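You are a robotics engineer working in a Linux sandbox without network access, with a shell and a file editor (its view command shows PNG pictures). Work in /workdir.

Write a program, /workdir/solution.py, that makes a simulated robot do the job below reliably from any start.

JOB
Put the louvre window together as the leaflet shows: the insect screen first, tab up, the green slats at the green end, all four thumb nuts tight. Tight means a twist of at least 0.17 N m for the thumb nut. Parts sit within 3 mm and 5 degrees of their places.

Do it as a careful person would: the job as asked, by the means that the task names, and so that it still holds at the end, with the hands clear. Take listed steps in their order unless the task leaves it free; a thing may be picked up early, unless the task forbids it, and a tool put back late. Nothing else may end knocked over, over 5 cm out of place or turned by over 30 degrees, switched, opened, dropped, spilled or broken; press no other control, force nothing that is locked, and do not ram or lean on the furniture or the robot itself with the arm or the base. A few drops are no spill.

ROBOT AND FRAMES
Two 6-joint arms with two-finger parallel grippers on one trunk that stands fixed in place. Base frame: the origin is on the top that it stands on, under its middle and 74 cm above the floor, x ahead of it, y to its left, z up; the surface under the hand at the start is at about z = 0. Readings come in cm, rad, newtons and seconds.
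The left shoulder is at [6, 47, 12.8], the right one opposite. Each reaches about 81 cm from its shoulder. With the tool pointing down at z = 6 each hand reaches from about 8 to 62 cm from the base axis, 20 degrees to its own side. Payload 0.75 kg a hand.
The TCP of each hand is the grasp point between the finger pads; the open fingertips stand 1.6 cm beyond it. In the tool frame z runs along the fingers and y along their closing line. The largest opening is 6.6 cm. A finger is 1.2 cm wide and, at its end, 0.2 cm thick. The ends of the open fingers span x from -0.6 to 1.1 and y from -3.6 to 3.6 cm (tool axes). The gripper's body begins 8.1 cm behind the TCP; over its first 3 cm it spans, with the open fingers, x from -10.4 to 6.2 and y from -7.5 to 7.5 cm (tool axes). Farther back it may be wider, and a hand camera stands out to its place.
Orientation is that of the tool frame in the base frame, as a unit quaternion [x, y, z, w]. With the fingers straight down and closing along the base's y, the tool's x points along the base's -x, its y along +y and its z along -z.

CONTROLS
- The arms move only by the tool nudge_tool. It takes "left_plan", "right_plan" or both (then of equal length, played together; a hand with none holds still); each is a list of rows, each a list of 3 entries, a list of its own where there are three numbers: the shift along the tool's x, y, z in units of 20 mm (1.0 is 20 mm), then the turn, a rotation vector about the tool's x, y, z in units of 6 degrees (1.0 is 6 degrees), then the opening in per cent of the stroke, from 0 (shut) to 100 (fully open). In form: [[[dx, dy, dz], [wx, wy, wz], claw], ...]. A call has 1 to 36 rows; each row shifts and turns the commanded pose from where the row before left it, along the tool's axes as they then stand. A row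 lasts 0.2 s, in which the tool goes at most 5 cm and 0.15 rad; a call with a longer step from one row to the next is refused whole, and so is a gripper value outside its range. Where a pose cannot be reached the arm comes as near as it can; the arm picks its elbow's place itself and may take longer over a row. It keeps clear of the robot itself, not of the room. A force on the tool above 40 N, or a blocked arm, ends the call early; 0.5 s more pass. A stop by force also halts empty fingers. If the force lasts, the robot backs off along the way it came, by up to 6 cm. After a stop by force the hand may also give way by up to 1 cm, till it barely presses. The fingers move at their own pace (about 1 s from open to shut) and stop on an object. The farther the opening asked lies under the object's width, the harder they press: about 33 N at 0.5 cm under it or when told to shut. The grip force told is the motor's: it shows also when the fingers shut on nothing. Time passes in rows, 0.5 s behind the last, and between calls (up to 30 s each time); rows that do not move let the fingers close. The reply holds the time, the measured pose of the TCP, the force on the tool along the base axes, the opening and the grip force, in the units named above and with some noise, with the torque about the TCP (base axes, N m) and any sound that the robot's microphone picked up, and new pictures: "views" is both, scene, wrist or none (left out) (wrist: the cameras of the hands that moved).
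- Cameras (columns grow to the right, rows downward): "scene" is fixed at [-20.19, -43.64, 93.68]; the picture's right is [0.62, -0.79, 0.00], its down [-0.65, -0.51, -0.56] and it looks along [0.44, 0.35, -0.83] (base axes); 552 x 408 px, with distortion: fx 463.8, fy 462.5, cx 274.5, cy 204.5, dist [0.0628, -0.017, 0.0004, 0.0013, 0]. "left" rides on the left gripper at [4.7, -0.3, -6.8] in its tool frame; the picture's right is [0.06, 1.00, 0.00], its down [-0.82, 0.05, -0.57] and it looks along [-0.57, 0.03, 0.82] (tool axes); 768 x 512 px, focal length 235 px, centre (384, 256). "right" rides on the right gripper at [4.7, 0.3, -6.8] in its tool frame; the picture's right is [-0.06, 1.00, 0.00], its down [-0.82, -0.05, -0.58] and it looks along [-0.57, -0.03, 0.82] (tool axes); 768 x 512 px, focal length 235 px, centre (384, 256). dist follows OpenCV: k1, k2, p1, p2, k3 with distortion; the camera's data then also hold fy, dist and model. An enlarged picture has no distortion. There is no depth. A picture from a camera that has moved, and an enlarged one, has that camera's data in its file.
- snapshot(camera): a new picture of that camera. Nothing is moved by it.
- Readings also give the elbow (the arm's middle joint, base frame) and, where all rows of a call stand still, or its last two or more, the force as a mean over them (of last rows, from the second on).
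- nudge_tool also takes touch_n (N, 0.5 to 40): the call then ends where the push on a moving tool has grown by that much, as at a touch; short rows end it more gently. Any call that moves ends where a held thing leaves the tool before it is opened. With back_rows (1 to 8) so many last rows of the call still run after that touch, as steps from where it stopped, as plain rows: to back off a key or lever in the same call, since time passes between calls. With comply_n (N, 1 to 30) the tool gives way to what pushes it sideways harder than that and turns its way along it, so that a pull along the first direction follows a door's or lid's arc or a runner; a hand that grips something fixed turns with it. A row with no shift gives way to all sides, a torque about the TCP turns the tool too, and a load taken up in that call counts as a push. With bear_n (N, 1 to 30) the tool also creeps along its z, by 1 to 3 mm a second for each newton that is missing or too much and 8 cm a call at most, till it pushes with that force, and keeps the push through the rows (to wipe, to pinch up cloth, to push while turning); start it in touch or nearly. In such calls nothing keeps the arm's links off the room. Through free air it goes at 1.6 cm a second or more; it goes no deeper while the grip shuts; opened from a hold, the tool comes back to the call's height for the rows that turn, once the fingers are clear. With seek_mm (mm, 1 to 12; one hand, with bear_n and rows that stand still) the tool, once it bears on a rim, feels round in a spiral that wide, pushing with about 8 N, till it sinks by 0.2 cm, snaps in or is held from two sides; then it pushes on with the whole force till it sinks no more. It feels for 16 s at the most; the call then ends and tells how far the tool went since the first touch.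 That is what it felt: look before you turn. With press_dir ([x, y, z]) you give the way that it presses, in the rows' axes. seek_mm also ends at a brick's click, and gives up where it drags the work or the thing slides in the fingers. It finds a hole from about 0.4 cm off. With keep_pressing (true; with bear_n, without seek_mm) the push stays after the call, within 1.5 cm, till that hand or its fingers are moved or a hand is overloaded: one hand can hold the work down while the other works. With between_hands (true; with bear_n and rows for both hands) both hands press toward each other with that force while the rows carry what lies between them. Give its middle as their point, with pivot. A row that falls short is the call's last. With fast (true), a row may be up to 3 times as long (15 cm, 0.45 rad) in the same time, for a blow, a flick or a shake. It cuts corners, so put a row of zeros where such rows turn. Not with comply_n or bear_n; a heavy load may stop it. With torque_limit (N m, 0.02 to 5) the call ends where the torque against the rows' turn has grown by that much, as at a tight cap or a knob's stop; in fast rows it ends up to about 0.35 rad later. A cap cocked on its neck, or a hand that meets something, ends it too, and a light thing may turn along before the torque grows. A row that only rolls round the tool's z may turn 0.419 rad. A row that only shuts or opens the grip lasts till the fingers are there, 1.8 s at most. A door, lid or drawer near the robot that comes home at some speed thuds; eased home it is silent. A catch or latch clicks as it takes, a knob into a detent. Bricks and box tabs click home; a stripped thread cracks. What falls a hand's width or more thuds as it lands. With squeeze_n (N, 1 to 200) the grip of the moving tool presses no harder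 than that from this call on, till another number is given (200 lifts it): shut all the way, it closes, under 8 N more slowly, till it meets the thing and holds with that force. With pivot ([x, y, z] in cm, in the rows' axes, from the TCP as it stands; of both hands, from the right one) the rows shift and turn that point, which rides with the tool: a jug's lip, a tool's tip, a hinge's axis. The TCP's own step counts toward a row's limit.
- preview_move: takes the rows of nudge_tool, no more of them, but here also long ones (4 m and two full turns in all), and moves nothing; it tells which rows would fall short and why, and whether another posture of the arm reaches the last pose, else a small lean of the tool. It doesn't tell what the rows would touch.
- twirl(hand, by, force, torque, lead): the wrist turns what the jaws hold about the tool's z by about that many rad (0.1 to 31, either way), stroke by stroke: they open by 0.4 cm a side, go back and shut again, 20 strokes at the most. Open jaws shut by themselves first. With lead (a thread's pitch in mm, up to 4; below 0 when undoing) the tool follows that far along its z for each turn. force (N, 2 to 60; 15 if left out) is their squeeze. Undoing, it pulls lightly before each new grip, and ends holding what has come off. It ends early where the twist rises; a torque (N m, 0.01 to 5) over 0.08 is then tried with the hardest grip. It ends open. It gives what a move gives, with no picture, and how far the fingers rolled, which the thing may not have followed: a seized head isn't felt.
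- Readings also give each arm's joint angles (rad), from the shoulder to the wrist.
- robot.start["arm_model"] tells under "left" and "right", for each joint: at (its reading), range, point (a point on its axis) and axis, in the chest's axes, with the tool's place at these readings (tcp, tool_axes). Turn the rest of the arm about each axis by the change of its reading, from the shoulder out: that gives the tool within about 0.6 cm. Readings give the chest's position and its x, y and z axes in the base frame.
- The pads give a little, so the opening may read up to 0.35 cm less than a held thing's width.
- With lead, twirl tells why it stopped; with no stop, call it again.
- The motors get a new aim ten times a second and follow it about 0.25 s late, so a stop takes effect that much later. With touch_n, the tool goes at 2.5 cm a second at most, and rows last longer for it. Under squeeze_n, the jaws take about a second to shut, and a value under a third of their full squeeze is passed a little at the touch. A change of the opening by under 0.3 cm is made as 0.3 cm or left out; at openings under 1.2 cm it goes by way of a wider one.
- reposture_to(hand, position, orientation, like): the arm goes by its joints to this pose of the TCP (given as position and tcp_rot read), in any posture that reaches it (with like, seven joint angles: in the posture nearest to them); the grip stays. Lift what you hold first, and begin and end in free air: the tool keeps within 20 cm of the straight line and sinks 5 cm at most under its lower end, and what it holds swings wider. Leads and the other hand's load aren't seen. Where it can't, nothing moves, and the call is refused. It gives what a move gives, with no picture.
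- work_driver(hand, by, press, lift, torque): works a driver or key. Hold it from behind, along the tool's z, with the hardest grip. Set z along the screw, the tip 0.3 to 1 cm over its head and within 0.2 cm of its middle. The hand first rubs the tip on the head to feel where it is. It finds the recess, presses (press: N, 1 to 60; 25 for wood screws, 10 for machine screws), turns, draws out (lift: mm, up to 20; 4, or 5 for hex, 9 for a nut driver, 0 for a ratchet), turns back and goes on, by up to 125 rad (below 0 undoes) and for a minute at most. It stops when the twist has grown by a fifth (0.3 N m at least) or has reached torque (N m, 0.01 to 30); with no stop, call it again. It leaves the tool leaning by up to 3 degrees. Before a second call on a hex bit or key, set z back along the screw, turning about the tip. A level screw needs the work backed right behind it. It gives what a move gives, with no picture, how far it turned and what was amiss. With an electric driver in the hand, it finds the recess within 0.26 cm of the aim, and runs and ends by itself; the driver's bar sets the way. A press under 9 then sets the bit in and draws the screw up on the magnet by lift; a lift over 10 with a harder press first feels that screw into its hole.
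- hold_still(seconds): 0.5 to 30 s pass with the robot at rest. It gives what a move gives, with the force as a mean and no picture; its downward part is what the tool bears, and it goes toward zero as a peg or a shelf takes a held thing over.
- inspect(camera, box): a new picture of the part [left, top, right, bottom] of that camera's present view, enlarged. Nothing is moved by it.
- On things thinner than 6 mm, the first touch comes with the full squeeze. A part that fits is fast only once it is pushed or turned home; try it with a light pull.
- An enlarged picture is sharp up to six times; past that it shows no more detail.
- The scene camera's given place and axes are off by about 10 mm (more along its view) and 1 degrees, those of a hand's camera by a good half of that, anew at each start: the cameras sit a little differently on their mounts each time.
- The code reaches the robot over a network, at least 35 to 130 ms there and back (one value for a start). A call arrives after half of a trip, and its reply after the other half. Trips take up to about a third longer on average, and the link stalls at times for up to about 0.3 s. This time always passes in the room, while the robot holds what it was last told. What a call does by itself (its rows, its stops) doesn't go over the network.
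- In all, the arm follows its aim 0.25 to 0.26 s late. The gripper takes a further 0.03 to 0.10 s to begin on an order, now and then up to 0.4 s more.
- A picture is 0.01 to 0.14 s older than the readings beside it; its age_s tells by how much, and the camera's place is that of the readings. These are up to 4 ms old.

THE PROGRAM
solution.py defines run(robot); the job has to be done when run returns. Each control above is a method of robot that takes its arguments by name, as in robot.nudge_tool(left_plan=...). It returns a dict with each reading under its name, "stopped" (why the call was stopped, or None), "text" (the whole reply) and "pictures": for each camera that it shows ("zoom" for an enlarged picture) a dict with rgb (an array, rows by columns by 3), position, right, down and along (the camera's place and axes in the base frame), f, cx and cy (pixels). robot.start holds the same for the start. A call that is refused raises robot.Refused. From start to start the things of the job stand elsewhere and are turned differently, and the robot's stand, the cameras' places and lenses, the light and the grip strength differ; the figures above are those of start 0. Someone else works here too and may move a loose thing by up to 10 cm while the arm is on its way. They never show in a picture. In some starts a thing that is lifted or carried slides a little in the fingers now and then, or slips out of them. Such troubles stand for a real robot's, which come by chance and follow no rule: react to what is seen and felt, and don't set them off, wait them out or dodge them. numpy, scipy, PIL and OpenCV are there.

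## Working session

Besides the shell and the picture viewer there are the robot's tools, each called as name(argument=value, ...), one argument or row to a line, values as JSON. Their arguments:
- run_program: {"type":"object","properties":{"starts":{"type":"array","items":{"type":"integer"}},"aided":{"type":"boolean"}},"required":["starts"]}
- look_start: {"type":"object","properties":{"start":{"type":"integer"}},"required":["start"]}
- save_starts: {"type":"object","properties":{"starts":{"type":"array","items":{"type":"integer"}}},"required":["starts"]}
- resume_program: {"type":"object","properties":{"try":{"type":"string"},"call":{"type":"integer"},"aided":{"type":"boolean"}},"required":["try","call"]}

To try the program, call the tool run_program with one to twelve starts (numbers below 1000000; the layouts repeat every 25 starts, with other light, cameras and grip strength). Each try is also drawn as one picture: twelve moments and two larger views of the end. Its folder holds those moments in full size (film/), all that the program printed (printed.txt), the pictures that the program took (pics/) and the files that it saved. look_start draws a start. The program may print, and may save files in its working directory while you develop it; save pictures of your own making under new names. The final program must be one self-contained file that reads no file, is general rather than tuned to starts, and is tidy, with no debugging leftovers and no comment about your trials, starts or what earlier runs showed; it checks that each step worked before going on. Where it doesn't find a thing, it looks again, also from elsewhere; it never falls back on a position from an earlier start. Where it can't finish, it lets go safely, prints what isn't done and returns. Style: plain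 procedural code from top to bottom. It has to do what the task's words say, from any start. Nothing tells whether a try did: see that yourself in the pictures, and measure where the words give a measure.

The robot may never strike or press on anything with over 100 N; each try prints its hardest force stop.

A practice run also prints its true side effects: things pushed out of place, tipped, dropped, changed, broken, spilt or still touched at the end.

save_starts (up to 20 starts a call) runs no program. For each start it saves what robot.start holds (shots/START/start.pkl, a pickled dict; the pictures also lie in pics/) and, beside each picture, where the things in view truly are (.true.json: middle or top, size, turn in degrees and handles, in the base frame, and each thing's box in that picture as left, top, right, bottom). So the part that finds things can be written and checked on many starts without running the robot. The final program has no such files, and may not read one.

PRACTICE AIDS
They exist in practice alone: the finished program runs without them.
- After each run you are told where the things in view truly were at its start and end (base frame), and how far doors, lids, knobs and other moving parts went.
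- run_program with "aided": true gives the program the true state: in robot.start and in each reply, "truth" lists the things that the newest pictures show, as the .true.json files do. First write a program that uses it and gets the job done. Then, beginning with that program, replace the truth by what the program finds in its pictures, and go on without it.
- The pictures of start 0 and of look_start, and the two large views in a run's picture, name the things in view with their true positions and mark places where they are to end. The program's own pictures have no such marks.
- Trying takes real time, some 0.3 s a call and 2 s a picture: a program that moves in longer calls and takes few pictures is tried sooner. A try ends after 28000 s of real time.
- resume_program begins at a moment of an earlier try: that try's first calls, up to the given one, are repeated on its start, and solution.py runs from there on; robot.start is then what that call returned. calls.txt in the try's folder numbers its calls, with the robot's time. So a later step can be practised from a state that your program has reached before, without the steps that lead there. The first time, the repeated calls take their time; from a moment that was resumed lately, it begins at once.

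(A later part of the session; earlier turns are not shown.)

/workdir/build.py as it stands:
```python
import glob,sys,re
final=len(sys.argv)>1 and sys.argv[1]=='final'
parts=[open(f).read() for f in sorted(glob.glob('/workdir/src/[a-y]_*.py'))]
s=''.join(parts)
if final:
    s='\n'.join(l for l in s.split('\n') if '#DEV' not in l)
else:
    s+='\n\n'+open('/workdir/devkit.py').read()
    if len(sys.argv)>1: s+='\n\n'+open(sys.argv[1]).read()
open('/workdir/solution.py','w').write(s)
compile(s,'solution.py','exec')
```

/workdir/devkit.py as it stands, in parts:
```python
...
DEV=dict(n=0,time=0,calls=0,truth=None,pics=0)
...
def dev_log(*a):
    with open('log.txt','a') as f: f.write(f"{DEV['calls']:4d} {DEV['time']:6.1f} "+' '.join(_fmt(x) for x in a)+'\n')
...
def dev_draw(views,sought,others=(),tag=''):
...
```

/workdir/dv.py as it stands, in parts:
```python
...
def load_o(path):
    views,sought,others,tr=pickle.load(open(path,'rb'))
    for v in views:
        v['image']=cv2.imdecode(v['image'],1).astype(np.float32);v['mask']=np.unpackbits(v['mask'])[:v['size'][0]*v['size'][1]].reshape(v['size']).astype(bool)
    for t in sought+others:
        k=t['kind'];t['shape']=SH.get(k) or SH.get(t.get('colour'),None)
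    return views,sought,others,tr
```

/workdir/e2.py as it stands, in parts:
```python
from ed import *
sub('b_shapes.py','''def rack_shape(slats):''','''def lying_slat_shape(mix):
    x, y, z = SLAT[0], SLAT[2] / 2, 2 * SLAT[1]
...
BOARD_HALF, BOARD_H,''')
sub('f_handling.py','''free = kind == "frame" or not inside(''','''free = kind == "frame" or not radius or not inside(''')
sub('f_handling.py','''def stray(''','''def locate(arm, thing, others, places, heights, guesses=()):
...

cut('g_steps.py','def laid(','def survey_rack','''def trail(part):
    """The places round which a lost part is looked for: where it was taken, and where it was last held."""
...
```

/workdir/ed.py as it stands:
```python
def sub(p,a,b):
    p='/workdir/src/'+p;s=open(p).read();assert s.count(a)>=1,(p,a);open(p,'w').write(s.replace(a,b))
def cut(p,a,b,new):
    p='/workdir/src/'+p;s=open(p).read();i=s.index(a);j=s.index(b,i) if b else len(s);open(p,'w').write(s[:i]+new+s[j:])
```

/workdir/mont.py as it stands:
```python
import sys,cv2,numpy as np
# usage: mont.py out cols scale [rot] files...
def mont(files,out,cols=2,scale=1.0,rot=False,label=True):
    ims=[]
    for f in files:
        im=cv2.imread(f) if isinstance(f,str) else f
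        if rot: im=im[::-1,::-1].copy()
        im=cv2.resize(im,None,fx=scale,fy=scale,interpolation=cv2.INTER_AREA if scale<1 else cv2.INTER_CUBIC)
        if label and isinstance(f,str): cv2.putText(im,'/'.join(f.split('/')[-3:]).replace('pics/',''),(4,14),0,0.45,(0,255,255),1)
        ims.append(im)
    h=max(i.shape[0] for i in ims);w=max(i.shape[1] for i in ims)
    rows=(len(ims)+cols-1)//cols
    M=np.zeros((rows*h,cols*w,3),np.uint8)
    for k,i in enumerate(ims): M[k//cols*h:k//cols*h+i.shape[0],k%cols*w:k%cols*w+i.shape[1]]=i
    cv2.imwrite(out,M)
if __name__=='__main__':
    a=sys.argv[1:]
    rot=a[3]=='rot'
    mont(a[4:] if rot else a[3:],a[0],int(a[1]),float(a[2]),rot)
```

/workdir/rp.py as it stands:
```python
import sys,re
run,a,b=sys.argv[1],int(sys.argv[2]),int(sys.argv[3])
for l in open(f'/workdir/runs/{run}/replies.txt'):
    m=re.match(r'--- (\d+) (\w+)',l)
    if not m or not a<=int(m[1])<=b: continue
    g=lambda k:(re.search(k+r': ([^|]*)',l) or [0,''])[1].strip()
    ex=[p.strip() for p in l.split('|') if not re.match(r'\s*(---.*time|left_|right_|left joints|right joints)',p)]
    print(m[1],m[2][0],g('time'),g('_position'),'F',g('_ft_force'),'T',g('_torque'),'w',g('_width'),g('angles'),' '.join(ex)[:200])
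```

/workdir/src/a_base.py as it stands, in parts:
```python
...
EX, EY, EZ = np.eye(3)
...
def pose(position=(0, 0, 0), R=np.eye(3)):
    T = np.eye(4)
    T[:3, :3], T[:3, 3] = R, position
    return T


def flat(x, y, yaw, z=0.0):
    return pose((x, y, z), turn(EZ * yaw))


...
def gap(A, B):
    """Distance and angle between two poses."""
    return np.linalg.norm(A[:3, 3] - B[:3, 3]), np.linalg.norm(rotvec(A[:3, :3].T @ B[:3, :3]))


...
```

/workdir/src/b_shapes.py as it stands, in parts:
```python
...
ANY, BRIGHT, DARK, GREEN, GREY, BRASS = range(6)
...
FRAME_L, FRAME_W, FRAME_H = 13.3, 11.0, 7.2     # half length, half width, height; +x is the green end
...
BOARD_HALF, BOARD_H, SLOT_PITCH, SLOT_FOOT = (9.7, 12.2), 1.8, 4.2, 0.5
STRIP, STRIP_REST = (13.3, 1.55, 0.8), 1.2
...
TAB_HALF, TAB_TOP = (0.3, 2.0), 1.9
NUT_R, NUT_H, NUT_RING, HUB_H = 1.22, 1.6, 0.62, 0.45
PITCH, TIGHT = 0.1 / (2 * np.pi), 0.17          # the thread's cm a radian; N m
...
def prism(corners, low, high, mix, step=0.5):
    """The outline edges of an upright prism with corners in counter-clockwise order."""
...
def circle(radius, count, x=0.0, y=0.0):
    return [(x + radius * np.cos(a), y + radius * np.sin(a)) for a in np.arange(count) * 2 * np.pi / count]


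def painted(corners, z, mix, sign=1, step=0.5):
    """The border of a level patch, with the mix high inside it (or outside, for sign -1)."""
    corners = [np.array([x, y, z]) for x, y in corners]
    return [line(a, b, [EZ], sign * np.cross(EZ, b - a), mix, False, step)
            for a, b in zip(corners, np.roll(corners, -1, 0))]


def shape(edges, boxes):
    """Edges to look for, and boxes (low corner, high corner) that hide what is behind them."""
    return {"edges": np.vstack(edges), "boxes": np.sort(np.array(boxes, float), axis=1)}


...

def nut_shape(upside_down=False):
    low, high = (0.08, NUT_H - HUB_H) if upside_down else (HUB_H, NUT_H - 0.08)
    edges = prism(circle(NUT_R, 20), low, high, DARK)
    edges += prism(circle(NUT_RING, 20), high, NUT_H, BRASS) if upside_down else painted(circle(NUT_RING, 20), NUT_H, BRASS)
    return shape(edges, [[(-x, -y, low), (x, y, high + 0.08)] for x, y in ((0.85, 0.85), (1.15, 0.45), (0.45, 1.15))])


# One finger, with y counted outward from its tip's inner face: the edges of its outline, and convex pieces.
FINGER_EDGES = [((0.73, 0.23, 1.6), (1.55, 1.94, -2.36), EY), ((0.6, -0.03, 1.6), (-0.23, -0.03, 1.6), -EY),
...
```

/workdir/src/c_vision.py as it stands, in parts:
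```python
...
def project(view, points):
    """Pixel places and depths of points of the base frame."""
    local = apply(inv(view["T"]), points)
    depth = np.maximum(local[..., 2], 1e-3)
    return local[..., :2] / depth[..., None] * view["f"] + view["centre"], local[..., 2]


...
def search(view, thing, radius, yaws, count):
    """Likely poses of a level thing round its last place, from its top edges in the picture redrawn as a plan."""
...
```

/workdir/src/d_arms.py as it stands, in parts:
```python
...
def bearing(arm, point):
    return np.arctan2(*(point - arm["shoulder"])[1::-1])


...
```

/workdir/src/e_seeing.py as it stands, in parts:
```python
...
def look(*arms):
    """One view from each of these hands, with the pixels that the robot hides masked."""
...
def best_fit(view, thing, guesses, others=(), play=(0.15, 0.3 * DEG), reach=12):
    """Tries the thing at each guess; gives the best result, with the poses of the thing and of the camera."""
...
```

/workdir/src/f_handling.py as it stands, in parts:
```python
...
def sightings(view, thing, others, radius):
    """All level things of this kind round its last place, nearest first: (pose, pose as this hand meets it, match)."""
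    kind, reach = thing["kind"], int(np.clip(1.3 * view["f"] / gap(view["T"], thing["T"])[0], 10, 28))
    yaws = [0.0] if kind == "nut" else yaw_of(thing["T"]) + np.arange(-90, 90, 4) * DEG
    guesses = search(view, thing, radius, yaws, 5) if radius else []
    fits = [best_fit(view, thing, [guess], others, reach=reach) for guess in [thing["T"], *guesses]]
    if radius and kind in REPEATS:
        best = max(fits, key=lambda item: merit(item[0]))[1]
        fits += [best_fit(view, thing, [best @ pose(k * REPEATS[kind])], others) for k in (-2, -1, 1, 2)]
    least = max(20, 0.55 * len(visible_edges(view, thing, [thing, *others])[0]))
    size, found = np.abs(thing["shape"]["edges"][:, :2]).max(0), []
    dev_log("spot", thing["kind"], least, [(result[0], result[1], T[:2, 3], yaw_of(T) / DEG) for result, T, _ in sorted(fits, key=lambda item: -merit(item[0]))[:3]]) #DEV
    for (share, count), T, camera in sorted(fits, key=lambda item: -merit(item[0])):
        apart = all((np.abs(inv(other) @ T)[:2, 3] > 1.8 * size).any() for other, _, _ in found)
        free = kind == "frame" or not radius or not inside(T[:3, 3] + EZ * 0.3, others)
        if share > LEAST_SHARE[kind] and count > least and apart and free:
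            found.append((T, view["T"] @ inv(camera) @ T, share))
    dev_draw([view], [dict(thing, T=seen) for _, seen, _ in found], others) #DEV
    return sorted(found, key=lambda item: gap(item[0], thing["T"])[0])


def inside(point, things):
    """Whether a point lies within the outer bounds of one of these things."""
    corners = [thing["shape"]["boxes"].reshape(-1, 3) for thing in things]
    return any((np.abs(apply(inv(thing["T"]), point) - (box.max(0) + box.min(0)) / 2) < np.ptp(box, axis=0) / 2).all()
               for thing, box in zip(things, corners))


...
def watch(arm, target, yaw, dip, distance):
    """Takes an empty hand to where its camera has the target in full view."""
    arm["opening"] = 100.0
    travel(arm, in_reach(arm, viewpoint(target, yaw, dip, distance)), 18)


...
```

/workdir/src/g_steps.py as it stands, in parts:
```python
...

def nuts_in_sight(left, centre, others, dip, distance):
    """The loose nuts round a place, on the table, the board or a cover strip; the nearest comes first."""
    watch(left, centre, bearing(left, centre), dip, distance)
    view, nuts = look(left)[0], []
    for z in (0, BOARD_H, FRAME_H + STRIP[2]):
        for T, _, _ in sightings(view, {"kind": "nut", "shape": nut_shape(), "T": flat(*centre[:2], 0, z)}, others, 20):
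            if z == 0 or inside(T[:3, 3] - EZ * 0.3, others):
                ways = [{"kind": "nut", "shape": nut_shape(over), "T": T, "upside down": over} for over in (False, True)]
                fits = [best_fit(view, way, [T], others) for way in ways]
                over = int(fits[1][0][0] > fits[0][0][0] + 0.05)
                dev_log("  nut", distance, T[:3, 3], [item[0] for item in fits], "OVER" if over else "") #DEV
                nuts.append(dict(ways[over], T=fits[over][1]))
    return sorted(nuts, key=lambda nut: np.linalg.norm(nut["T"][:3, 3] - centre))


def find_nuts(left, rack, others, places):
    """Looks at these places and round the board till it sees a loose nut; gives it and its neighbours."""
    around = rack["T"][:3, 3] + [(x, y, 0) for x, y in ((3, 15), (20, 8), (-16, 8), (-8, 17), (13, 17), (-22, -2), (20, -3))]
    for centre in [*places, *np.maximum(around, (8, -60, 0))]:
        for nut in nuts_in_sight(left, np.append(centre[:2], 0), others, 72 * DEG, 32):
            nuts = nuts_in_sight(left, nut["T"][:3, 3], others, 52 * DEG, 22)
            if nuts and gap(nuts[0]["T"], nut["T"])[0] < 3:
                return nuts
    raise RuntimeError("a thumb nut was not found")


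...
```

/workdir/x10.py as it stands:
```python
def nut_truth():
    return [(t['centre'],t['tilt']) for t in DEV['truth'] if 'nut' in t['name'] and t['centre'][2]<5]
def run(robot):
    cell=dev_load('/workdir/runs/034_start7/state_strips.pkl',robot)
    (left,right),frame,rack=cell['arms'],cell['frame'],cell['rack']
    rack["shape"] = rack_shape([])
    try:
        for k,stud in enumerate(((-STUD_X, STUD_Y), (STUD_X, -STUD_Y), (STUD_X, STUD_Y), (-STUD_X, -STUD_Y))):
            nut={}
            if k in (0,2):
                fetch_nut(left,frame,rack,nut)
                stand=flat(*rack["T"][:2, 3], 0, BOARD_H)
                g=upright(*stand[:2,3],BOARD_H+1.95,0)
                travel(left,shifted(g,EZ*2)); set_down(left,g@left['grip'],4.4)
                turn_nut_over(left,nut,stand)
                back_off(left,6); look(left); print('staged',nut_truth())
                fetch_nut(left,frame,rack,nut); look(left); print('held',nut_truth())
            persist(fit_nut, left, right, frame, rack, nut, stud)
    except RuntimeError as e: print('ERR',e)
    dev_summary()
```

resume_program(
  try="034_start7",
  call=295,
  aided=true,
)

```text
start 7: the program ran to its end; ended at 1285 s after 350 calls; force stops 0; side effects: none; picture: runs/038_start7/film.png
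truly, at the start (base frame, cm): louvre frame middle [36.5, -4.0, 4.4], turned -88.0 degrees; insect screen middle [36.7, -26.2, 1.0], turned -93.0 degrees; white slat middle [20.5, 19.4, 3.3], turned -88.0 degrees; white slat middle [28.9, 19.7, 3.3], turned -88.0 degrees; white slat middle [33.1, 19.8, 3.3], turned -88.0 degrees; white slat middle [41.5, 20.0, 3.3], turned -88.0 degrees; green slat middle [24.7, 19.6, 3.3], turned -88.0 degrees; green slat middle [37.3, 19.9, 3.3], turned -88.0 degrees; cover strip middle [36.6, -42.9, 1.6], turned -85.0 degrees; cover strip middle [37.1, -49.1, 1.6], turned -85.0 degrees; thumb nut middle [16.1, 37.2, 0.8], turned 38.0 degrees; thumb nut middle [24.5, 33.7, 0.8], turned -82.0 degrees; thumb nut middle [34.8, 38.8, 0.8], turned -96.0 degrees; thumb nut middle [53.1, 30.5, 0.8], turned -53.0 degrees; slat board middle [31.0, 19.7, 0.9], turned -88.0 degrees; leaflet middle [65.0, -14.7, 13.3], turned -86.0 degrees
truly, at the end (base frame, cm): louvre frame middle [16.2, -8.7, 4.4], turned -180.0 degrees; insect screen middle [16.0, -8.8, 1.5], turned -180.0 degrees; white slat middle [16.1, -10.6, 4.8], turned 0.0 degrees; white slat middle [16.1, -6.7, 4.8], turned 0.0 degrees; white slat middle [16.1, -2.8, 4.8], turned 0.0 degrees; white slat middle [16.2, 1.1, 4.8], turned 0.0 degrees; green slat middle [16.1, -18.4, 4.8], turned 0.0 degrees; green slat middle [16.1, -14.5, 4.8], turned 0.0 degrees; cover strip middle [25.6, -8.7, 7.6], turned 0.0 degrees; cover strip middle [6.8, -8.8, 7.6], turned 0.0 degrees; thumb nut middle [32.7, 21.4, 3.0], turned 146.0 degrees; thumb nut middle [25.7, 1.3, 8.8], turned -168.0 degrees; thumb nut middle [31.2, 19.1, 2.6], turned -92.0 degrees; thumb nut middle [53.1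, 30.5, 0.8], turned -53.0 degrees; corroded impeller middle [26.0, 48.0, 1.2], turned -70.0 degrees; cover nut middle [27.7, 62.3, 16.7], turned -90.0 degrees
staged [([16.1, 37.2, 0.8], 0), ([24.5, 33.7, 0.8], 0), ([31.0, 19.5, 2.6], 180), ([53.1, 30.5, 0.8], 0)]
held [([16.1, 37.2, 0.8], 0), ([24.6, 33.7, 3.3], 0), ([31.0, 19.5, 2.6], 180), ([53.1, 30.5, 0.8], 0)]
ERR the nut is no longer where it was
twists ['0.39'] entered 0 gripped 8 started 1 |  432  869.4 NOTE to the board [17.25 37.03] -8.27 False ;  462  926.1 STOP left stopped in row 13 (left hand): the arm was blocked; the commanded pose is now  ;  466  936.1 NOTE retry the nut is not where it should be ;  470  946.3 STOP left stopped in row 8 (left hand): the held thing left the tool; the commanded pose ;  471  949.0 NOTE lost nut [24.19 0.73 18.66] from [34.44 3.67 7.92] ;  471  949.0 NOTE retry the nut slipped out of the fingers ;  501  999.5 STOP left stopped in row 10 (left hand): the arm was blocked; the commanded pose is now  ;  505 1009.3 STOP left stopped in row 8 (left hand): the arm was blocked; the commanded pose is now t ;  507 1012.5 STOP left stopped in row 31 (left hand): the arm was blocked; the commanded pose is now  ;  516 1034.6 NOTE retry the nut is no longer where it was ;  544 1083.4 STOP left stopped in row 10 (left hand): the arm was blocked; the commanded pose is now  ;  548 1093.1 STOP left stopped in row 8 (left hand): the arm was blocked; the commanded pose is now t ;  550 1096.3 STOP left stopped in row 31 (left hand): the arm was blocked; the commanded pose is now  ;  559 1118.2 NOTE retry the nut is no longer where it was ;  586 1164.9 STOP left stopped in row 10 (left hand): the arm was blocked; the commanded pose is now  ;  590 1174.5 STOP left stopped in row 8 (left hand): the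 arm was blocked; the commanded pose is now t ;  592 1177.7 STOP left stopped in row 31 (left hand): the arm was blocked; the commanded pose is now  ;  601 1199.6 NOTE retry the nut is no longer where it was ;  630 1250.7 STOP left stopped in row 10 (left hand): the arm was blocked; the commanded pose is now  ;  634 1260.4 STOP left stopped in row 8 (left hand): the arm was blocked; the commanded pose is now t ;  636 1263.5 STOP left stopped in row 30 (left hand): the arm was blocked; the commanded pose is now  ;  645 1285.1 NOTE retry the nut is no longer where it was
```

```bash
cd /workdir && awk '$1>=405 && $1<=472' runs/038_start7/log.txt | cut -c1-230; python3 rp.py 038_start7 455 471
```

```text
 405  817.6 stroke [34.37 3.74 10.01] -2.29 2.33 (-1.90 0.50 0.00) (0.05 0.02 0.05)
 409  824.1   width 2.35
 409  824.1 STOP left stopped in row 23 (left hand): the torque grew by the amount asked; the commanded pose is now the measured one
 410  829.5 stroke [34.32 3.76 9.99] -2.06 2.33 (-0.70 0.40 0.90) (-0.08 0.01 -0.24)
 411  830.6 twist (0.39) [34.33 3.77 9.98] -2.21 2.33
 415  834.8 relate nut ((0.76 492) (0.78 77)) off place [0.10 0.01 -0.02] [1.01 -1.16 56.38] grip [0.04 0.03 4.93] [-0.10 1.09 -0.01] frame [24.60 -6.10 0.00] [-0.46 0.09 -90.38]
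 415  834.8 nut done 0.39 [0.08 0.07 -0.02]
 421  851.7 spot nut 24.20 ((0.91 44 [53.90 29.99] 0.00) (0.75 30 [17.16 37.26] 0.00) (0.02 44 [34.47 34.39] 0.00))
 421  851.7   nut 32 [17.16 37.26 0.00] ((0.75 30) (0.64 21)) 
 421  851.7   nut 32 [53.90 29.99 0.00] ((0.91 44) (0.73 36)) 
 421  851.7 spot nut 24.20 ((0.71 44 [52.17 30.49] 0.00) (0.65 27 [17.58 37.37] 0.00) (0.01 44 [34.95 34.40] 0.00))
 421  851.7 spot nut 24.20 ((0.26 23 [19.19 37.73] 0.00) (0.26 44 [45.94 32.58] 0.00) (0.19 44 [21.70 17.93] 0.00))
 424  856.8 spot nut 24.20 ((0.89 44 [17.18 37.12] 0.00) (0.89 44 [17.18 37.13] 0.00) (0.00 0 [17.14 37.27] 0.00))
 424  856.8   nut 22 [17.18 37.12 0.00] ((0.89 44) (0.69 37)) 
 424  856.8 spot nut 24.20 ((0.57 43 [31.46 19.58] 0.00) (0.40 44 [16.94 37.40] 0.00) (0.40 44 [16.96 37.38] 0.00))
 424  856.8   nut 22 [31.46 19.58 1.80] ((0.56 43) (0.63 35)) OVER
 424  856.8 spot nut 24.20 ((0.27 43 [25.00 26.89] 0.00) (0.11 44 [15.98 38.17] 0.00) (0.09 44 [16.49 37.52] 0.00))
 427  861.8 spot nut 22.00 ((0.76 40 [17.19 37.08] 0.00) (0.76 40 [17.19 37.08] 0.00))
 428  864.6   settle [0.02 0.09 0.06] [-5.56 4.36 -0.67 -0.21 -0.87 4.78]
 430  866.2 spot nut 24.20 ((0.62 44 [17.23 37.02] 0.00))
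 430  866.2 gripped nut [0.08 0.06 0.04]
 431  867.6   width 2.33
 432  869.4 NOTE to the board [17.25 37.03] -8.27 False
 435  878.7   settle [0.23 0.03 0.91] [-5.35 -22.56 -0.69 -3.63 1.21 4.96]
 436  881.3   settle [0.22 0.06 0.74] [-5.41 -15.79 -3.98 -3.52 5.56 -3.15]
 437  883.9   settle [0.12 0.01 0.50] [-2.63 -10.64 -3.09 -1.74 3.86 -3.81]
 445  896.5 spot nut 20 ((0.00 0 [31.80 19.42] 0.00) (0.00 0 [31.80 19.42] 0.00) (0.00 0 [31.80 19.42] 0.00))
 445  896.5 spot nut 24.20 ((0.62 44 [31.90 19.08] 0.00) (0.62 44 [31.93 19.03] 0.00) (0.36 44 [32.89 20.60] 0.00))
 445  896.5   nut 32 [31.90 19.08 1.80] ((0.62 44) (0.71 37)) OVER
 445  896.5 spot nut 24.20 ((0.94 34 [34.46 3.82] 0.00) (0.48 44 [30.44 20.66] 0.00) (0.18 44 [32.25 19.65] 0.00))
 445  896.5   nut 32 [34.46 3.82 8.00] ((0.94 34) (0.60 25)) 
 448  900.8 spot nut 20 ((0.00 0 [32.04 18.90] 0.00) (0.00 0 [32.04 18.90] 0.00) (0.00 0 [32.04 18.90] 0.00))
 448  900.8 spot nut 24.20 ((0.74 20 [50.97 29.71] 0.00) (0.52 44 [31.92 18.97] 0.00) (0.52 44 [31.92 18.97] 0.00))
 448  900.8 spot nut 24.20 ((0.20 44 [28.40 22.68] 0.00) (0.14 44 [21.74 18.79] 0.00) (0.09 44 [32.15 19.01] 0.00))
 451  906.1 spot nut 20 ((0.54 16 [38.80 -1.92] 0.00) (0.00 0 [34.46 3.81] 0.00) (0.31 4 [24.80 10.47] 0.00))
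 451  906.1 spot nut 20 ((0.47 15 [37.79 -0.95] 0.00) (0.00 0 [34.46 3.81] 0.00))
 451  906.1 spot nut 20 ((0.96 35 [34.50 3.65] 0.00) (0.96 35 [34.50 3.67] 0.00) (0.20 44 [37.97 12.29] 0.00))
 451  906.1   nut 22 [34.50 3.65 8.00] ((0.96 35) (0.60 26)) 
 454  910.0 spot nut 20 ((0.89 36 [34.44 3.70] 0.00) (0.89 36 [34.44 3.70] 0.00))
 455  912.9   settle [0.05 0.14 0.29] [-2.88 3.72 3.08 0.29 -6.82 -2.37]
 456  915.7   settle [0.06 0.11 0.28] [-2.92 6.35 -1.81 1.85 3.53 -2.15]
 457  918.5   settle [0.11 0.02 0.27] [-0.03 2.64 4.53 1.13 -0.99 -2.14]
 458  921.3   settle [0.00 0.09 0.18] [-0.34 2.24 1.84 -3.24 -2.57 0.85]
 460  922.8 spot nut 20 ((0.84 36 [34.43 3.67] 0.00))
 460  922.8 gripped nut [0.06 0.06 0.14]
 461  924.3   width 2.31
 462  926.1 STOP left stopped in row 13 (left hand): the arm was blocked; the commanded pose is now the measured one
 466  936.1 relate nut ((0.10 529) (0.85 31)) off place [7.05 7.85 2.16] [2.08 -2.86 12.44] grip [-0.64 -0.04 2.00] [0.68 0.72 0.04] frame [24.39 -6.31 0.12] [0.26 0.10 -91.26]
 466  936.1 relate nut ((0.10 523) (0.87 32)) off place [6.95 7.97 1.95] [2.15 -4.54 11.97] grip [-0.69 -0.00 2.06] [0.50 2.14 0.04] frame [24.49 -6.46 0.23] [0.43 0.48 -90.80]
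 466  936.1 relate nut ((0.10 529) (0.85 32)) off place [7.08 7.86 2.14] [2.74 -3.25 12.48] grip [-0.65 -0.02 2.04] [0.08 1.15 -0.01] frame [24.38 -6.32 0.11] [0.24 0.13 -91.24]
 466  936.1 relate nut ((0.10 531) (0.86 32)) off place [7.13 7.83 2.11] [1.60 -4.16 12.47] grip [-0.71 -0.02 2.07] [1.29 1.98 -0.02] frame [24.38 -6.32 0.11] [0.28 0.08 -91.26]
 466  936.1 NOTE retry the nut is not where it should be
 470  946.3 STOP left stopped in row 8 (left hand): the held thing left the tool; the commanded pose is now the measured one
 471  949.0 NOTE lost nut [24.19 0.73 18.66] from [34.44 3.67 7.92]
 471  949.0 NOTE retry the nut slipped out of the fingers
455 l 912.9 [34.3, 4.97, 9.93] F [0.2, -1.2, 9.3] T [0.04, 0.22, -0.04] w 4.01 [0.951, 0.6, 0.0, 1.115, 0.07, 1.471, -0.07] 
456 l 915.7 [34.22, 5.03, 9.95] F [0.5, -0.6, 6.5] T [0.0, 0.14, -0.02] w 4.0 [0.951, 0.602, 0.0, 1.112, 0.072, 1.48, -0.072] 
457 l 918.5 [34.08, 5.0, 9.95] F [0.6, 0.0, 1.5] T [0.03, 0.13, -0.03] w 4.0 [0.953, 0.597, 0.0, 1.121, 0.07, 1.475, -0.07] 
458 l 921.3 [34.22, 4.98, 10.04] F [0.6, -1.6, 2.1] T [0.11, 0.1, -0.03] w 4.0 [0.953, 0.599, 0.0, 1.115, 0.066, 1.475, -0.066] 
459 l 922.0 [34.2, 5.01, 10.03] F [0.4, 0.4, -0.7] T [-0.03, 0.03, -0.04] w 4.0 [0.953, 0.599, 0.0, 1.115, 0.065, 1.475, -0.066] 
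460 l 922.8 [34.17, 4.98, 10.04] F [1.8, -2.8, 0.9] T [0.12, 0.06, -0.01] w 4.0 [0.953, 0.599, 0.0, 1.115, 0.066, 1.475, -0.066] 
461 l 924.3 [34.13, 4.94, 10.06] F [1.5, 0.2, 0.4] T [-0.06, 0.12, 0.02] w 2.31 [0.955, 0.599, 0.0, 1.115, 0.07, 1.475, -0.066] 
462 l 926.1 [33.69, 4.77, 11.92] F [-3.2, -0.1, -13.0] T [0.04, -0.29, 0.04] w 2.35 [0.962, 0.599, 0.0, 1.052, 0.072, 1.553, -0.065] 
463 l 929.3 [24.85, 2.08, 12.66] F [4.1, -4.7, -7.4] T [0.09, -0.17, 0.05] w 2.31 [1.169, 0.513, 0.0, 1.171, 0.01, 1.508, -0.237] stops so far: 1 stopped in row 13 (left hand): the arm was blocked; the commanded pose is now the measured one
464 r 934.5 [18.94, -17.1, 18.96] F [0.0, -1.1, 1.2] T [-0.06, 0.02, 0.06] w 6.6 [0.794, -0.365, 0.0, 2.257, 0.789, 0.97, -1.349] stops so far: 1
465 r 935.3 [18.93, -17.09, 18.94] F [1.3, 1.1, -0.3] T [0.01, -0.01, -0.04] w 6.6 [0.796, -0.365, 0.0, 2.257, 0.789, 0.969, -1.349] stops so far: 1
466 l 936.1 [24.91, 2.19, 12.53] F [4.4, -4.5, -7.3] T [-0.07, -0.18, 0.05] w 2.3 [1.168, 0.513, 0.0, 1.175, 0.007, 1.506, -0.23] stops so far: 1
467 r 937.9 [18.92, -17.1, 18.95] F [1.1, 0.5, -0.7] T [0.02, -0.01, -0.06] w 6.6 [0.796, -0.365, 0.0, 2.257, 0.787, 0.969, -1.347] stops so far: 1
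468 r 940.1 [19.95, -21.57, 24.24] F [0.0, 1.5, -2.1] T [0.07, -0.01, -0.08] w 6.6 [0.613, -0.483, 0.0, 2.166, 0.744, 1.239, -1.353] stops so far: 1
469 r 945.4 [23.57, -35.52, 21.89] F [2.4, 2.1, 1.0] T [0.08, -0.07, 0.02] w 6.6 [0.545, -0.499, 0.0, 2.075, 0.035, 1.56, 0.565] stops so far: 1
470 r 946.3 [23.55, -35.55, 21.85] F [-0.4, 0.1, -1.4] T [-0.06, 0.0, 0.01] w 6.6 [0.543, -0.499, 0.0, 2.077, 0.037, 1.56, 0.569] stops so far: 1
471 l 949.0 [24.09, 2.03, 18.89] F [-2.2, 3.8, -1.4] T [-0.07, -0.05, 0.02] w 0.0 [1.183, 0.515, 0.0, 0.962, 0.012, 1.733, -0.229] heard: thud stops so far: 1 stopped in row 8 (left hand): the held thing left the tool; the commanded pose is now the measured one
```

```bash
cd /workdir && ls runs/038_start7/o | tr '\n' ' ' | cut -c1-900; ls runs/038_start7/pics | head -40 | tr '\n' ' '; grep -n "OVER" runs/038_start7/log.txt | head -20
```

```text
0298_1.jpg 0298_1.pkl 0298_2.jpg 0298_2.pkl 0298_3.jpg 0298_3.pkl 0301_4.jpg 0301_4.pkl 0301_5.jpg 0301_5.pkl 0301_6.jpg 0301_6.pkl 0304_7.jpg 0304_7.pkl 0307_8.jpg 0307_8.pkl 0341_0.jpg 0341_0.pkl 0341_1.jpg 0341_1.pkl 0341_9.jpg 0341_9.pkl 0344_2.jpg 0344_2.pkl 0344_3.jpg 0344_3.pkl 0344_4.jpg 0344_4.pkl 0347_5.jpg 0347_5.pkl 0350_6.jpg 0350_6.pkl 0358_7.jpg 0358_7.pkl 0364_8.jpg 0364_8.pkl 0415_9.jpg 0415_9.pkl 0421_0.jpg 0421_0.pkl 0421_1.jpg 0421_1.pkl 0421_2.jpg 0421_2.pkl 0424_3.jpg 0424_3.pkl 0424_4.jpg 0424_4.pkl 0424_5.jpg 0424_5.pkl 0427_6.jpg 0427_6.pkl 0430_7.jpg 0430_7.pkl 0445_0.jpg 0445_0.pkl 0445_8.jpg 0445_8.pkl 0445_9.jpg 0445_9.pkl 0448_1.jpg 0448_1.pkl 0448_2.jpg 0448_2.pkl 0448_3.jpg 0448_3.pkl 0451_4.jpg 0451_4.pkl 0451_5.jpg 0451_5.pkl 0451_6.jpg 0451_6.pkl 0454_7.jpg 0454_7.pkl 0460_8.jpg 0460_8.pkl 0466_9.jpg 0466_9.pkl 0480_0.jpg 0480_0.pkl 0485_1.jpg 0485_1.pk
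342_left.json 342_left.png 345_left.json 345_left.png 348_left.json 348_left.png 352_left.json 352_left.png 384_left.json 384_left.png 388_left.json 388_left.png 391_left.json 391_left.png 394_left.json 394_left.png 397_left.json 397_left.png 400_left.json 400_left.png 405_left.json 405_left.png 405_right.json 405_right.png 412_left.json 412_left.png 412_right.json 412_right.png 465_left.json 465_left.png 465_right.json 465_right.png 472_left.json 472_left.png 475_left.json 475_left.png 478_left.json 478_left.png 481_left.json 481_left.png 77: 424  856.8   nut 22 [31.46 19.58 1.80] ((0.56 43) (0.63 35)) OVER
90: 445  896.5   nut 32 [31.90 19.08 1.80] ((0.62 44) (0.71 37)) OVER
```

```bash
cd /workdir && cat > t2.py <<'EOF'
from dv import *
import sys
ims=[]
for name,p in (('0344_2',(31.9,19.2,2.6)),('0424_3',(31.5,19.5,2.6)),('0445_8',(31.9,19.1,2.6)),('0448_1',(31.9,19,2.6)),('0344_2',(25.3,33.5,.8)),('0424_3',(17.2,37.1,.8))):
    v=load_o(f'runs/038_start7/o/{name}.pkl')[0][0]
    px=project(v,np.array([p]))[0][0].astype(int)
    im=(255*(v['image'].clip(0,255)/255)**0.7).astype(np.uint8)[:,:,::-1]
    c=cv2.getRectSubPix(im,(70,70),(float(px[0]),float(px[1])))[::-1,::-1]
    ims.append(cv2.resize(c,None,fx=5,fy=5,interpolation=cv2.INTER_CUBIC))
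mont(ims,'v/a.png',3)
EOF
python3 t2.py
```

```text
(no output)
```

View /workdir/v/a.png

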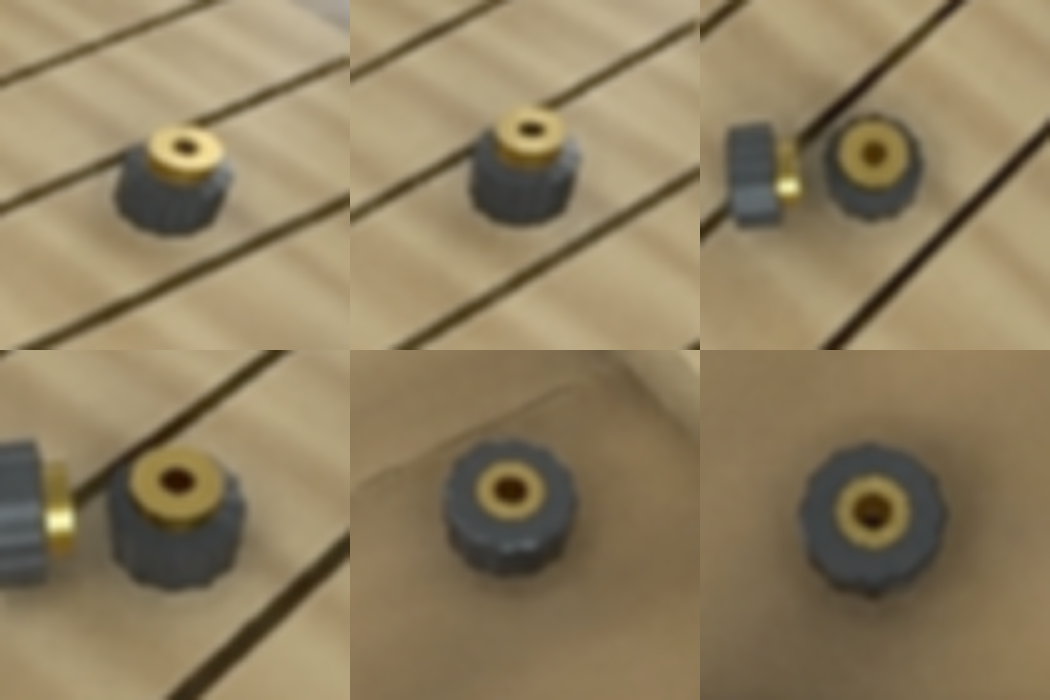

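```bash
cd /workdir && cat > t3.py <<'EOF'
from dv import *
for _f in ['d_arms','e_seeing']: exec(open(f'/workdir/src/{_f}.py').read())
def flipped(r,low,high,mode):
    edges = prism(circle(NUT_R, 20), low, high, DARK)
    edges += painted(circle(r, 20), NUT_H, BRASS) if mode==0 else prism(circle(r,20),high,NUT_H,BRASS)
    return shape(edges, [[(-x, -y, low), (x, y, high )] for x, y in ((0.85, 0.85), (1.15, 0.45), (0.45, 1.15))]+[[(-.6,-.6,0),(.6,.6,NUT_H)]])
D=[]
for name,p in (('0344_2',(31.9,19.2,1.8)),('0424_3',(31.5,19.5,1.8)),('0445_8',(31.9,19.1,1.8)),('0448_1',(31.9,19,1.8)),('0344_2',(25.3,33.5,0)),('0424_3',(17.2,37.1,0)),('0301_4',(35.5,38.5,0))):
    D.append((load_o(f'runs/038_start7/o/{name}.pkl')[0][0],pose(p)))
def ev(sh): return np.array([best_fit(v,dict(kind='nut',shape=sh,T=T),[T],[],reach=16)[0][0] for v,T in D])
print('up',ev(nut_shape()))
for mode in (0,1):
  for r in (0.75,0.8,0.85):
    for low,high in ((0.08,1.15),(0.05,1.05)):
        print(mode,r,low,high,ev(flipped(r,low,high,mode)))
EOF
python3 t3.py
```

```text
up [0.49 0.56 0.62 0.52 0.91 0.89 0.93]
0 0.75 0.08 1.15 [0.76 0.78 0.9  0.69 0.59 0.48 0.57]
0 0.75 0.05 1.05 [0.79 0.82 0.88 0.67 0.53 0.48 0.52]
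0 0.8 0.08 1.15 [0.8  0.79 0.95 0.77 0.58 0.42 0.59]
0 0.8 0.05 1.05 [0.83 0.82 0.93 0.76 0.54 0.41 0.52]
0 0.85 0.08 1.15 [0.77 0.73 0.87 0.72 0.55 0.41 0.59]
0 0.85 0.05 1.05 [0.79 0.77 0.86 0.73 0.53 0.37 0.53]
1 0.75 0.08 1.15 [0.7  0.73 0.93 0.6  0.47 0.41 0.49]
1 0.75 0.05 1.05 [0.72 0.73 0.92 0.6  0.44 0.37 0.45]
1 0.8 0.08 1.15 [0.69 0.66 0.88 0.61 0.45 0.4  0.48]
1 0.8 0.05 1.05 [0.67 0.65 0.85 0.6  0.42 0.36 0.45]
1 0.85 0.08 1.15 [0.58 0.58 0.74 0.54 0.43 0.39 0.46]
1 0.85 0.05 1.05 [0.58 0.55 0.71 0.52 0.4  0.35 0.43]
```

```bash
cd /workdir && cat > e3.py <<'EOF'
from ed import *
cut('b_shapes.py','def nut_shape','# One finger','''def nut_shape(upside_down):
    low, high, brass = (0.06, NUT_H - HUB_H - 0.05, HUB_R) if upside_down else (HUB_H, NUT_H - 0.08, NUT_RING)
    edges = prism(circle(NUT_R, 20), low, high, DARK) + painted(circle(brass, 20), NUT_H, BRASS)
    return shape(edges, [[(-x, -y, low), (x, y, high + 0.08)] for x, y in ((0.85, 0.85), (1.15, 0.45), (0.45, 1.15))])


''')
sub('b_shapes.py','NUT_R, NUT_H, NUT_RING, HUB_H = 1.22, 1.6, 0.62, 0.45','NUT_R, NUT_H, NUT_RING, HUB_R, HUB_H = 1.22, 1.6, 0.62, 0.8, 0.45')
sub('f_handling.py','not inside(T[:3, 3] + EZ * 0.3, others)','not inside(T[:3, 3] + EZ * 0.7, others)')
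cut('g_steps.py','def nuts_in_sight','def find_nuts','''def nuts_in_sight(left, centre, others, dip, distance):
    """The loose nuts round a place, on the table, the board or a cover strip; the nearest comes first."""
    watch(left, centre, bearing(left, centre), dip, distance)
    view, found, nuts = look(left)[0], [], []
    for z in (0, BOARD_H, FRAME_H + STRIP[2]):
        for over in (False, True):
            model = {"kind": "nut", "shape": nut_shape(over), "T": flat(*centre[:2], 0, z), "upside down": over}
            found += [(share - 0.08 * over, dict(model, T=T)) for T, _, share in sightings(view, model, others, 20)
                      if z == 0 or inside(T[:3, 3] - EZ * 0.3, others)]
    for share, nut in sorted(found, key=lambda item: -item[0]):
        dev_log("  nut", distance, share, nut["T"][:3, 3], "OVER" if nut["upside down"] else "") #DEV
        if all(gap(nut["T"], other["T"])[0] > 2 for other in nuts):
            nuts.append(nut)
    return sorted(nuts, key=lambda nut: np.linalg.norm(nut["T"][:3, 3] - centre))


''')
sub('f_handling.py','''    dev_draw([view], [dict(thing, T=seen) for _, seen, _ in found], others) #DEV''','''    if radius < 20 or thing["kind"] != "nut" or (found and thing["T"][2, 3] < 1): dev_draw([view], [dict(thing, T=seen) for _, seen, _ in found], others) #DEV''')
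sub('f_handling.py','''    dev_log("spot", thing["kind"], least,''','''    if radius < 20 or thing["kind"] != "nut": dev_log("spot", thing["kind"], least,''')
EOF
python3 e3.py && sed -i "s/                fetch_nut(left,frame,rack,nut); look(left); print('held'/                nut['taken from']=stand; fetch_nut(left,frame,rack,nut); look(left); print('held'/" x10.py && python3 build.py x10.py
```

```text
(no output)
```

resume_program(
  try="034_start7",
  call=295,
  aided=true,
)

```text
start 7: the program ran to its end; ended at 1240 s after 327 calls; force stops 0; side effects: none; picture: runs/039_start7/film.png
truly, at the start (base frame, cm): louvre frame middle [36.5, -4.0, 4.4], turned -88.0 degrees; insect screen middle [36.7, -26.2, 1.0], turned -93.0 degrees; white slat middle [20.5, 19.4, 3.3], turned -88.0 degrees; white slat middle [28.9, 19.7, 3.3], turned -88.0 degrees; white slat middle [33.1, 19.8, 3.3], turned -88.0 degrees; white slat middle [41.5, 20.0, 3.3], turned -88.0 degrees; green slat middle [24.7, 19.6, 3.3], turned -88.0 degrees; green slat middle [37.3, 19.9, 3.3], turned -88.0 degrees; cover strip middle [36.6, -42.9, 1.6], turned -85.0 degrees; cover strip middle [37.1, -49.1, 1.6], turned -85.0 degrees; thumb nut middle [16.1, 37.2, 0.8], turned 38.0 degrees; thumb nut middle [24.5, 33.7, 0.8], turned -82.0 degrees; thumb nut middle [34.8, 38.8, 0.8], turned -96.0 degrees; thumb nut middle [53.1, 30.5, 0.8], turned -53.0 degrees; slat board middle [31.0, 19.7, 0.9], turned -88.0 degrees; leaflet middle [65.0, -14.7, 13.3], turned -86.0 degrees
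truly, at the end (base frame, cm): louvre frame middle [24.4, -6.3, 4.4], turned -179.0 degrees; insect screen middle [24.6, -6.4, 1.5], turned -179.0 degrees; white slat middle [24.5, -8.2, 4.8], turned 1.0 degrees; white slat middle [24.4, -4.3, 4.8], turned 1.0 degrees; white slat middle [24.4, -0.4, 4.8], turned 1.0 degrees; white slat middle [24.4, 3.5, 4.8], turned 1.0 degrees; green slat middle [24.5, -16.0, 4.8], turned 1.0 degrees; green slat middle [24.6, -12.1, 4.8], turned 1.0 degrees; cover strip middle [33.8, -6.1, 7.6], turned 1.0 degrees; cover strip middle [15.0, -6.3, 7.6], turned 1.0 degrees; thumb nut middle [16.1, 37.2, 0.8], turned 38.0 degrees; thumb nut middle [15.1, -16.4, 8.8], turned -163.0 degrees; thumb nut middle [33.8, 3.9, 8.8], turned 100.0 degrees; thumb nut middle [38.3, 18.0, 2.6], turned -102.0 degrees; slat board middle [31.0, 19.7, 0.9], turned -88.0 degrees; strip rest middle [36.8, -46.0, 0.6], turned -85.0 degrees
staged [([16.1, 37.2, 0.8], 0), ([24.5, 33.7, 0.8], 0), ([31.0, 19.8, 2.6], 180), ([53.1, 30.5, 0.8], 0)]
held [([16.1, 37.2, 0.8], 0), ([24.5, 33.7, 0.8], 0), ([53.1, 30.5, 0.8], 0)]
staged [([16.1, 37.2, 0.8], 0), ([31.2, 19.7, 2.7], 176)]
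ERR the nut is no longer where it was
twists ['0.37', '0.41'] entered 0 gripped 6 started 2 |  353  702.2 NOTE to the board [31.78 19.48] 0.00 True
```

```bash
cd /workdir && awk '$1>=570' runs/039_start7/log.txt | cut -c1-200; python3 rp.py 039_start7 605 622 | cut -c1-200
```

```text
 571 1142.2   nut 32 0.92 [53.87 30.05 0.00] 
 571 1142.2   nut 32 0.57 [54.12 29.93 0.00] OVER
 574 1147.7   nut 22 0.91 [54.06 30.00 0.00] 
 574 1147.7   nut 22 0.50 [54.24 29.93 0.00] OVER
 577 1153.7 spot nut 24.20 ((0.74 44 [54.05 30.01] 0.00) (0.74 44 [54.05 30.01] 0.00))
 578 1156.6   settle [0.12 0.08 0.21] [-0.23 1.34 4.75 4.78 -2.46 -1.20]
 579 1159.2   settle [0.12 0.07 0.18] [1.39 -1.25 8.79 0.11 -7.45 -2.08]
 580 1161.8   settle [0.01 0.03 0.01] [1.54 -0.96 1.98 -2.31 -2.79 1.26]
 582 1163.3 spot nut 24.20 ((0.59 44 [54.06 29.99] 0.00))
 582 1163.3 gripped nut [0.02 -0.01 -0.03]
 583 1164.6   width 2.38
 587 1175.9   settle [0.00 0.04 0.14] [-0.42 2.98 1.12 -0.65 -1.92 1.97]
 593 1185.4   settle [0.05 0.15 0.06] [-3.00 1.48 2.26 -0.47 0.99 -1.48]
 595 1187.6   width 2.36
 597 1194.8   settle [0.06 0.08 0.04] [2.06 0.26 -1.22 -3.14 2.43 5.97]
 603 1206.2   settle [0.14 0.13 0.14] [-0.63 2.65 2.24 -5.04 -2.98 -0.57]
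 605 1208.3   width 2.33
 607 1215.5   settle [0.03 0.00 0.09] [1.02 -4.81 4.80 -6.45 -2.50 8.35]
 616 1230.5   nut 32 0.87 [32.03 19.49 1.80] OVER
 616 1230.5   nut 32 0.64 [31.92 19.58 1.80] 
 619 1234.7   nut 22 0.70 [32.04 19.44 1.80] OVER
 622 1239.5 spot nut 24.20 ((0.08 44 [32.48 19.24] 0.00))
605 l 1208.3 [32.05, 19.93, 4.77] F [1.1, -1.2, 0.3] T [0.0, 0.07, -0.02] w 2.33 [0.585, 0.565, 0.0, 1.536, 0.422, 1.637, 0.461] 
606 l 1212.9 [31.78, 22.16, 4.55] F [1.2, -0.1, 1.5] T [-0.08, 0.06, -0.01] w 2.33 [1.171, 0.148, 0.0, 2.318, -1.197, 0.86, 2.142] 
607 l 1215.5 [31.79, 22.19, 3.87] F [-0.8, -0.6, 2.3] T [0.07, -0.03, 0.08] w 2.33 [1.173, 0.168, 0.0, 2.33, -1.236, 0.848, 2.187] 
608 l 1216.3 [31.77, 22.2, 3.84] F [0.1, -0.1, -1.3] T [-0.06, -0.01, -0.03] w 2.33 [1.173, 0.168, 0.0, 2.33, -1.234, 0.848, 2.185] 
609 l 1217.7 [31.97, 22.03, 3.73] F [-5.1, 7.1, 10.7] T [0.01, 0.05, -0.03] w 2.33 [1.175, 0.182, 0.0, 2.323, -1.248, 0.857, 2.206] 
610 l 1218.5 [31.99, 22.01, 3.73] F [0.2, 0.0, -0.8] T [-0.04, 0.0, -0.07] w 2.33 [1.175, 0.183, 0.0, 2.321, -1.248, 0.857, 2.206] 
611 l 1219.9 [31.97, 22.02, 3.73] F [0.6, 0.0, -0.4] T [-0.03, -0.02, -0.01] w 4.44 [1.175, 0.183, 0.0, 2.321, -1.246, 0.859, 2.206] 
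612 l 1222.0 [27.25, 21.91, 7.36] F [1.0, -3.1, -2.9] T [-0.12, 0.04, -0.11] w 4.44 [1.328, 0.04, 0.0, 2.335, -1.054, 0.998, 2.093] 
613 l 1222.8 [27.21, 21.93, 7.37] F [1.2, -2.8, -2.9] T [-0.04, 0.02, -0.07] w 4.44 [1.33, 0.038, 0.0, 2.337, -1.052, 1.0, 2.091] 
614 l 1228.9 [27.0, 24.16, 23.56] F [-2.6, 2.4, -2.8] T [-0.07, -0.09, 0.02] w 6.6 [0.782, -0.108, 0.0, 1.674, 0.072, 1.662, -0.07] 
615 l 1229.7 [26.98, 24.24, 23.58] F [-1.1, 0.8, -2.4] T [-0.1, -0.05, 0.06] w 6.6 [0.78, -0.108, 0.0, 1.674, 0.072, 1.665, -0.072] 
616 l 1230.5 [26.99, 24.23, 23.6] F [-1.3, 1.3, -1.1] T [-0.08, -0.06, 0.04] w 6.6 [0.78, -0.108, 0.0, 1.674, 0.072, 1.665, -0.072] 
617 l 1233.1 [26.44, 25.41, 13.92] F [-0.3, 0.6, 2.3] T [0.05, 0.07, 0.01] w 6.6 [0.771, -0.325, 0.0, 2.236, 0.075, 0.96, -0.077] 
618 l 1233.9 [26.43, 25.44, 13.88] F [0.6, -1.5, -1.0] T [-0.11, -0.06, 0.01] w 6.6 [0.771, -0.325, 0.0, 2.238, 0.072, 0.96, -0.075] 
619 l 1234.7 [26.4, 25.43, 13.89] F [0.2, 0.0, -1.9] T [-0.11, -0.07, -0.02] w 6.6 [0.773, -0.325, 0.0, 2.238, 0.072, 0.96, -0.073] 
620 l 1237.9 [31.12, 20.35, 8.88] F [0.5, -0.5, 2.2] T [0.11, 0.06, 0.0] w 4.0 [0.78, 0.152, 0.0, 1.861, 0.07, 1.178, -0.073] 
621 l 1238.7 [31.11, 20.36, 8.83] F [0.4, -1.6, -0.4] T [0.1, 0.07, -0.01] w 4.0 [0.78, 0.152, 0.0, 1.861, 0.072, 1.178, -0.075] 
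622 l 1239.5 [31.11, 20.34, 8.83] F [0.3, -1.8, -0.5] T [0.11, 0.08, 0.0] w 4.0 [0.78, 0.152, 0.0, 1.861, 0.072, 1.176, -0.075] 
```

```bash
cd /workdir && cat > st1.py <<'EOF'
import sys,glob,re,collections,numpy as np
D=collections.defaultdict(list)
for pat in sys.argv[1:]:
  for f in glob.glob(f'runs/{pat}/log.txt'):
    L=open(f).read().split('\n')
    for i,l in enumerate(L):
        m=re.search(r'spot (\w+) \S+ \(\((\S+) (\d+)',l)
        if m:
            stage='grasp' if 'gripped' in L[i+1] or 'settle' in L[i-1] else 'above' if 'settle' in L[i+1] else 'far'
            D[m[1],stage].append((float(m[2]),f.split('/')[1][4:]+':'+l.split()[0]))
        m=re.search(r'relate (\w+) \(\((\S+) \d+\) \((\S+) ',l)
        if m and not ('relate' in L[i-1] and L[i-1].split()[0]==l.split()[0]):
            same=[re.search(r'relate (\w+) \(\((\S+) \d+\) \((\S+) ',k) for k in L[i:i+4] if k.split()[:1]==l.split()[:1] and 'relate' in k]
            D[m[1],'rel frame'].append((max(float(s[2]) for s in same),f.split('/')[1][4:]+':'+l.split()[0]));D[m[1],'rel part'].append((max(float(s[3]) for s in same),f.split('/')[1][4:]+':'+l.split()[0]))
for k in sorted(D):
    v=sorted(D[k]);print(k,len(v),'median',v[len(v)//2][0],'low',' '.join(f'{a}@{b[5:]}' for a,b in v[:4]))
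EOF
python3 st1.py '034_*'
```

```text
('frame', 'above') 14 median 0.8 low 0.71@14:83 0.71@3:84 0.77@7:83 0.78@10:110
('frame', 'far') 31 median 0.66 low 0.52@3:97 0.52@7:97 0.53@14:97 0.57@10:93
('frame', 'grasp') 14 median 0.7 low 0.63@3:88 0.66@14:88 0.67@4:91 0.67@7:88
('nut', 'above') 59 median 0.8 low 0.66@11:580 0.68@11:488 0.68@8:574 0.69@13:591
('nut', 'far') 28 median 0.93 low 0.01@9:310 0.61@11:485 0.88@8:296 0.89@4:361
('nut', 'grasp') 95 median 0.79 low 0.57@11:583 0.6@4:630 0.62@7:482 0.62@9:488
('nut', 'rel frame') 125 median 0.72 low 0.63@7:472 0.64@8:473 0.65@7:569 0.65@8:516
('nut', 'rel part') 125 median 0.77 low 0.67@10:551 0.69@10:670 0.69@11:590 0.69@4:562
('rack', 'above') 75 median 0.9 low 0.69@4:132 0.7@4:139 0.73@4:125 0.79@6:101
('rack', 'far') 12 median 0.9 low 0.85@6:48 0.85@8:45 0.86@13:45 0.89@2:45
('rack', 'grasp') 75 median 0.86 low 0.54@4:128 0.54@4:135 0.55@4:142 0.74@4:108
('screen', 'above') 12 median 0.82 low 0.6@3:56 0.73@10:53 0.74@7:56 0.75@14:56
('screen', 'far') 13 median 0.72 low 0.63@2:50 0.64@13:50 0.69@8:50 0.7@14:53
('screen', 'grasp') 12 median 0.78 low 0.7@3:59 0.73@7:59 0.74@4:59 0.75@14:59
('screen', 'rel frame') 52 median 0.7 low 0.54@6:71 0.55@6:74 0.57@6:66 0.61@6:79
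('screen', 'rel part') 52 median 0.71 low 0.6@3:74 0.61@8:76 0.62@3:79 0.62@5:71
('slat', 'rel frame') 229 median 0.66 low 0.53@3:112 0.53@7:112 0.54@3:118 0.54@3:123
('slat', 'rel part') 229 median 0.79 low 0.52@3:261 0.53@3:231 0.53@3:246 0.53@3:276
('strip', 'above') 20 median 0.95 low 0.89@7:271 0.9@2:244 0.91@14:348 0.91@7:243
('strip', 'far') 21 median 0.93 low 0.65@13:264 0.84@7:240 0.84@7:268 0.85@2:241
('strip', 'grasp') 20 median 0.95 low 0.9@7:275 0.91@14:324 0.91@14:351 0.91@7:246
('strip', 'rel frame') 58 median 0.69 low 0.6@8:257 0.62@8:280 0.63@10:286 0.63@13:250
('strip', 'rel part') 58 median 0.89 low 0.64@2:254 0.65@2:299 0.67@2:269 0.68@2:284
```

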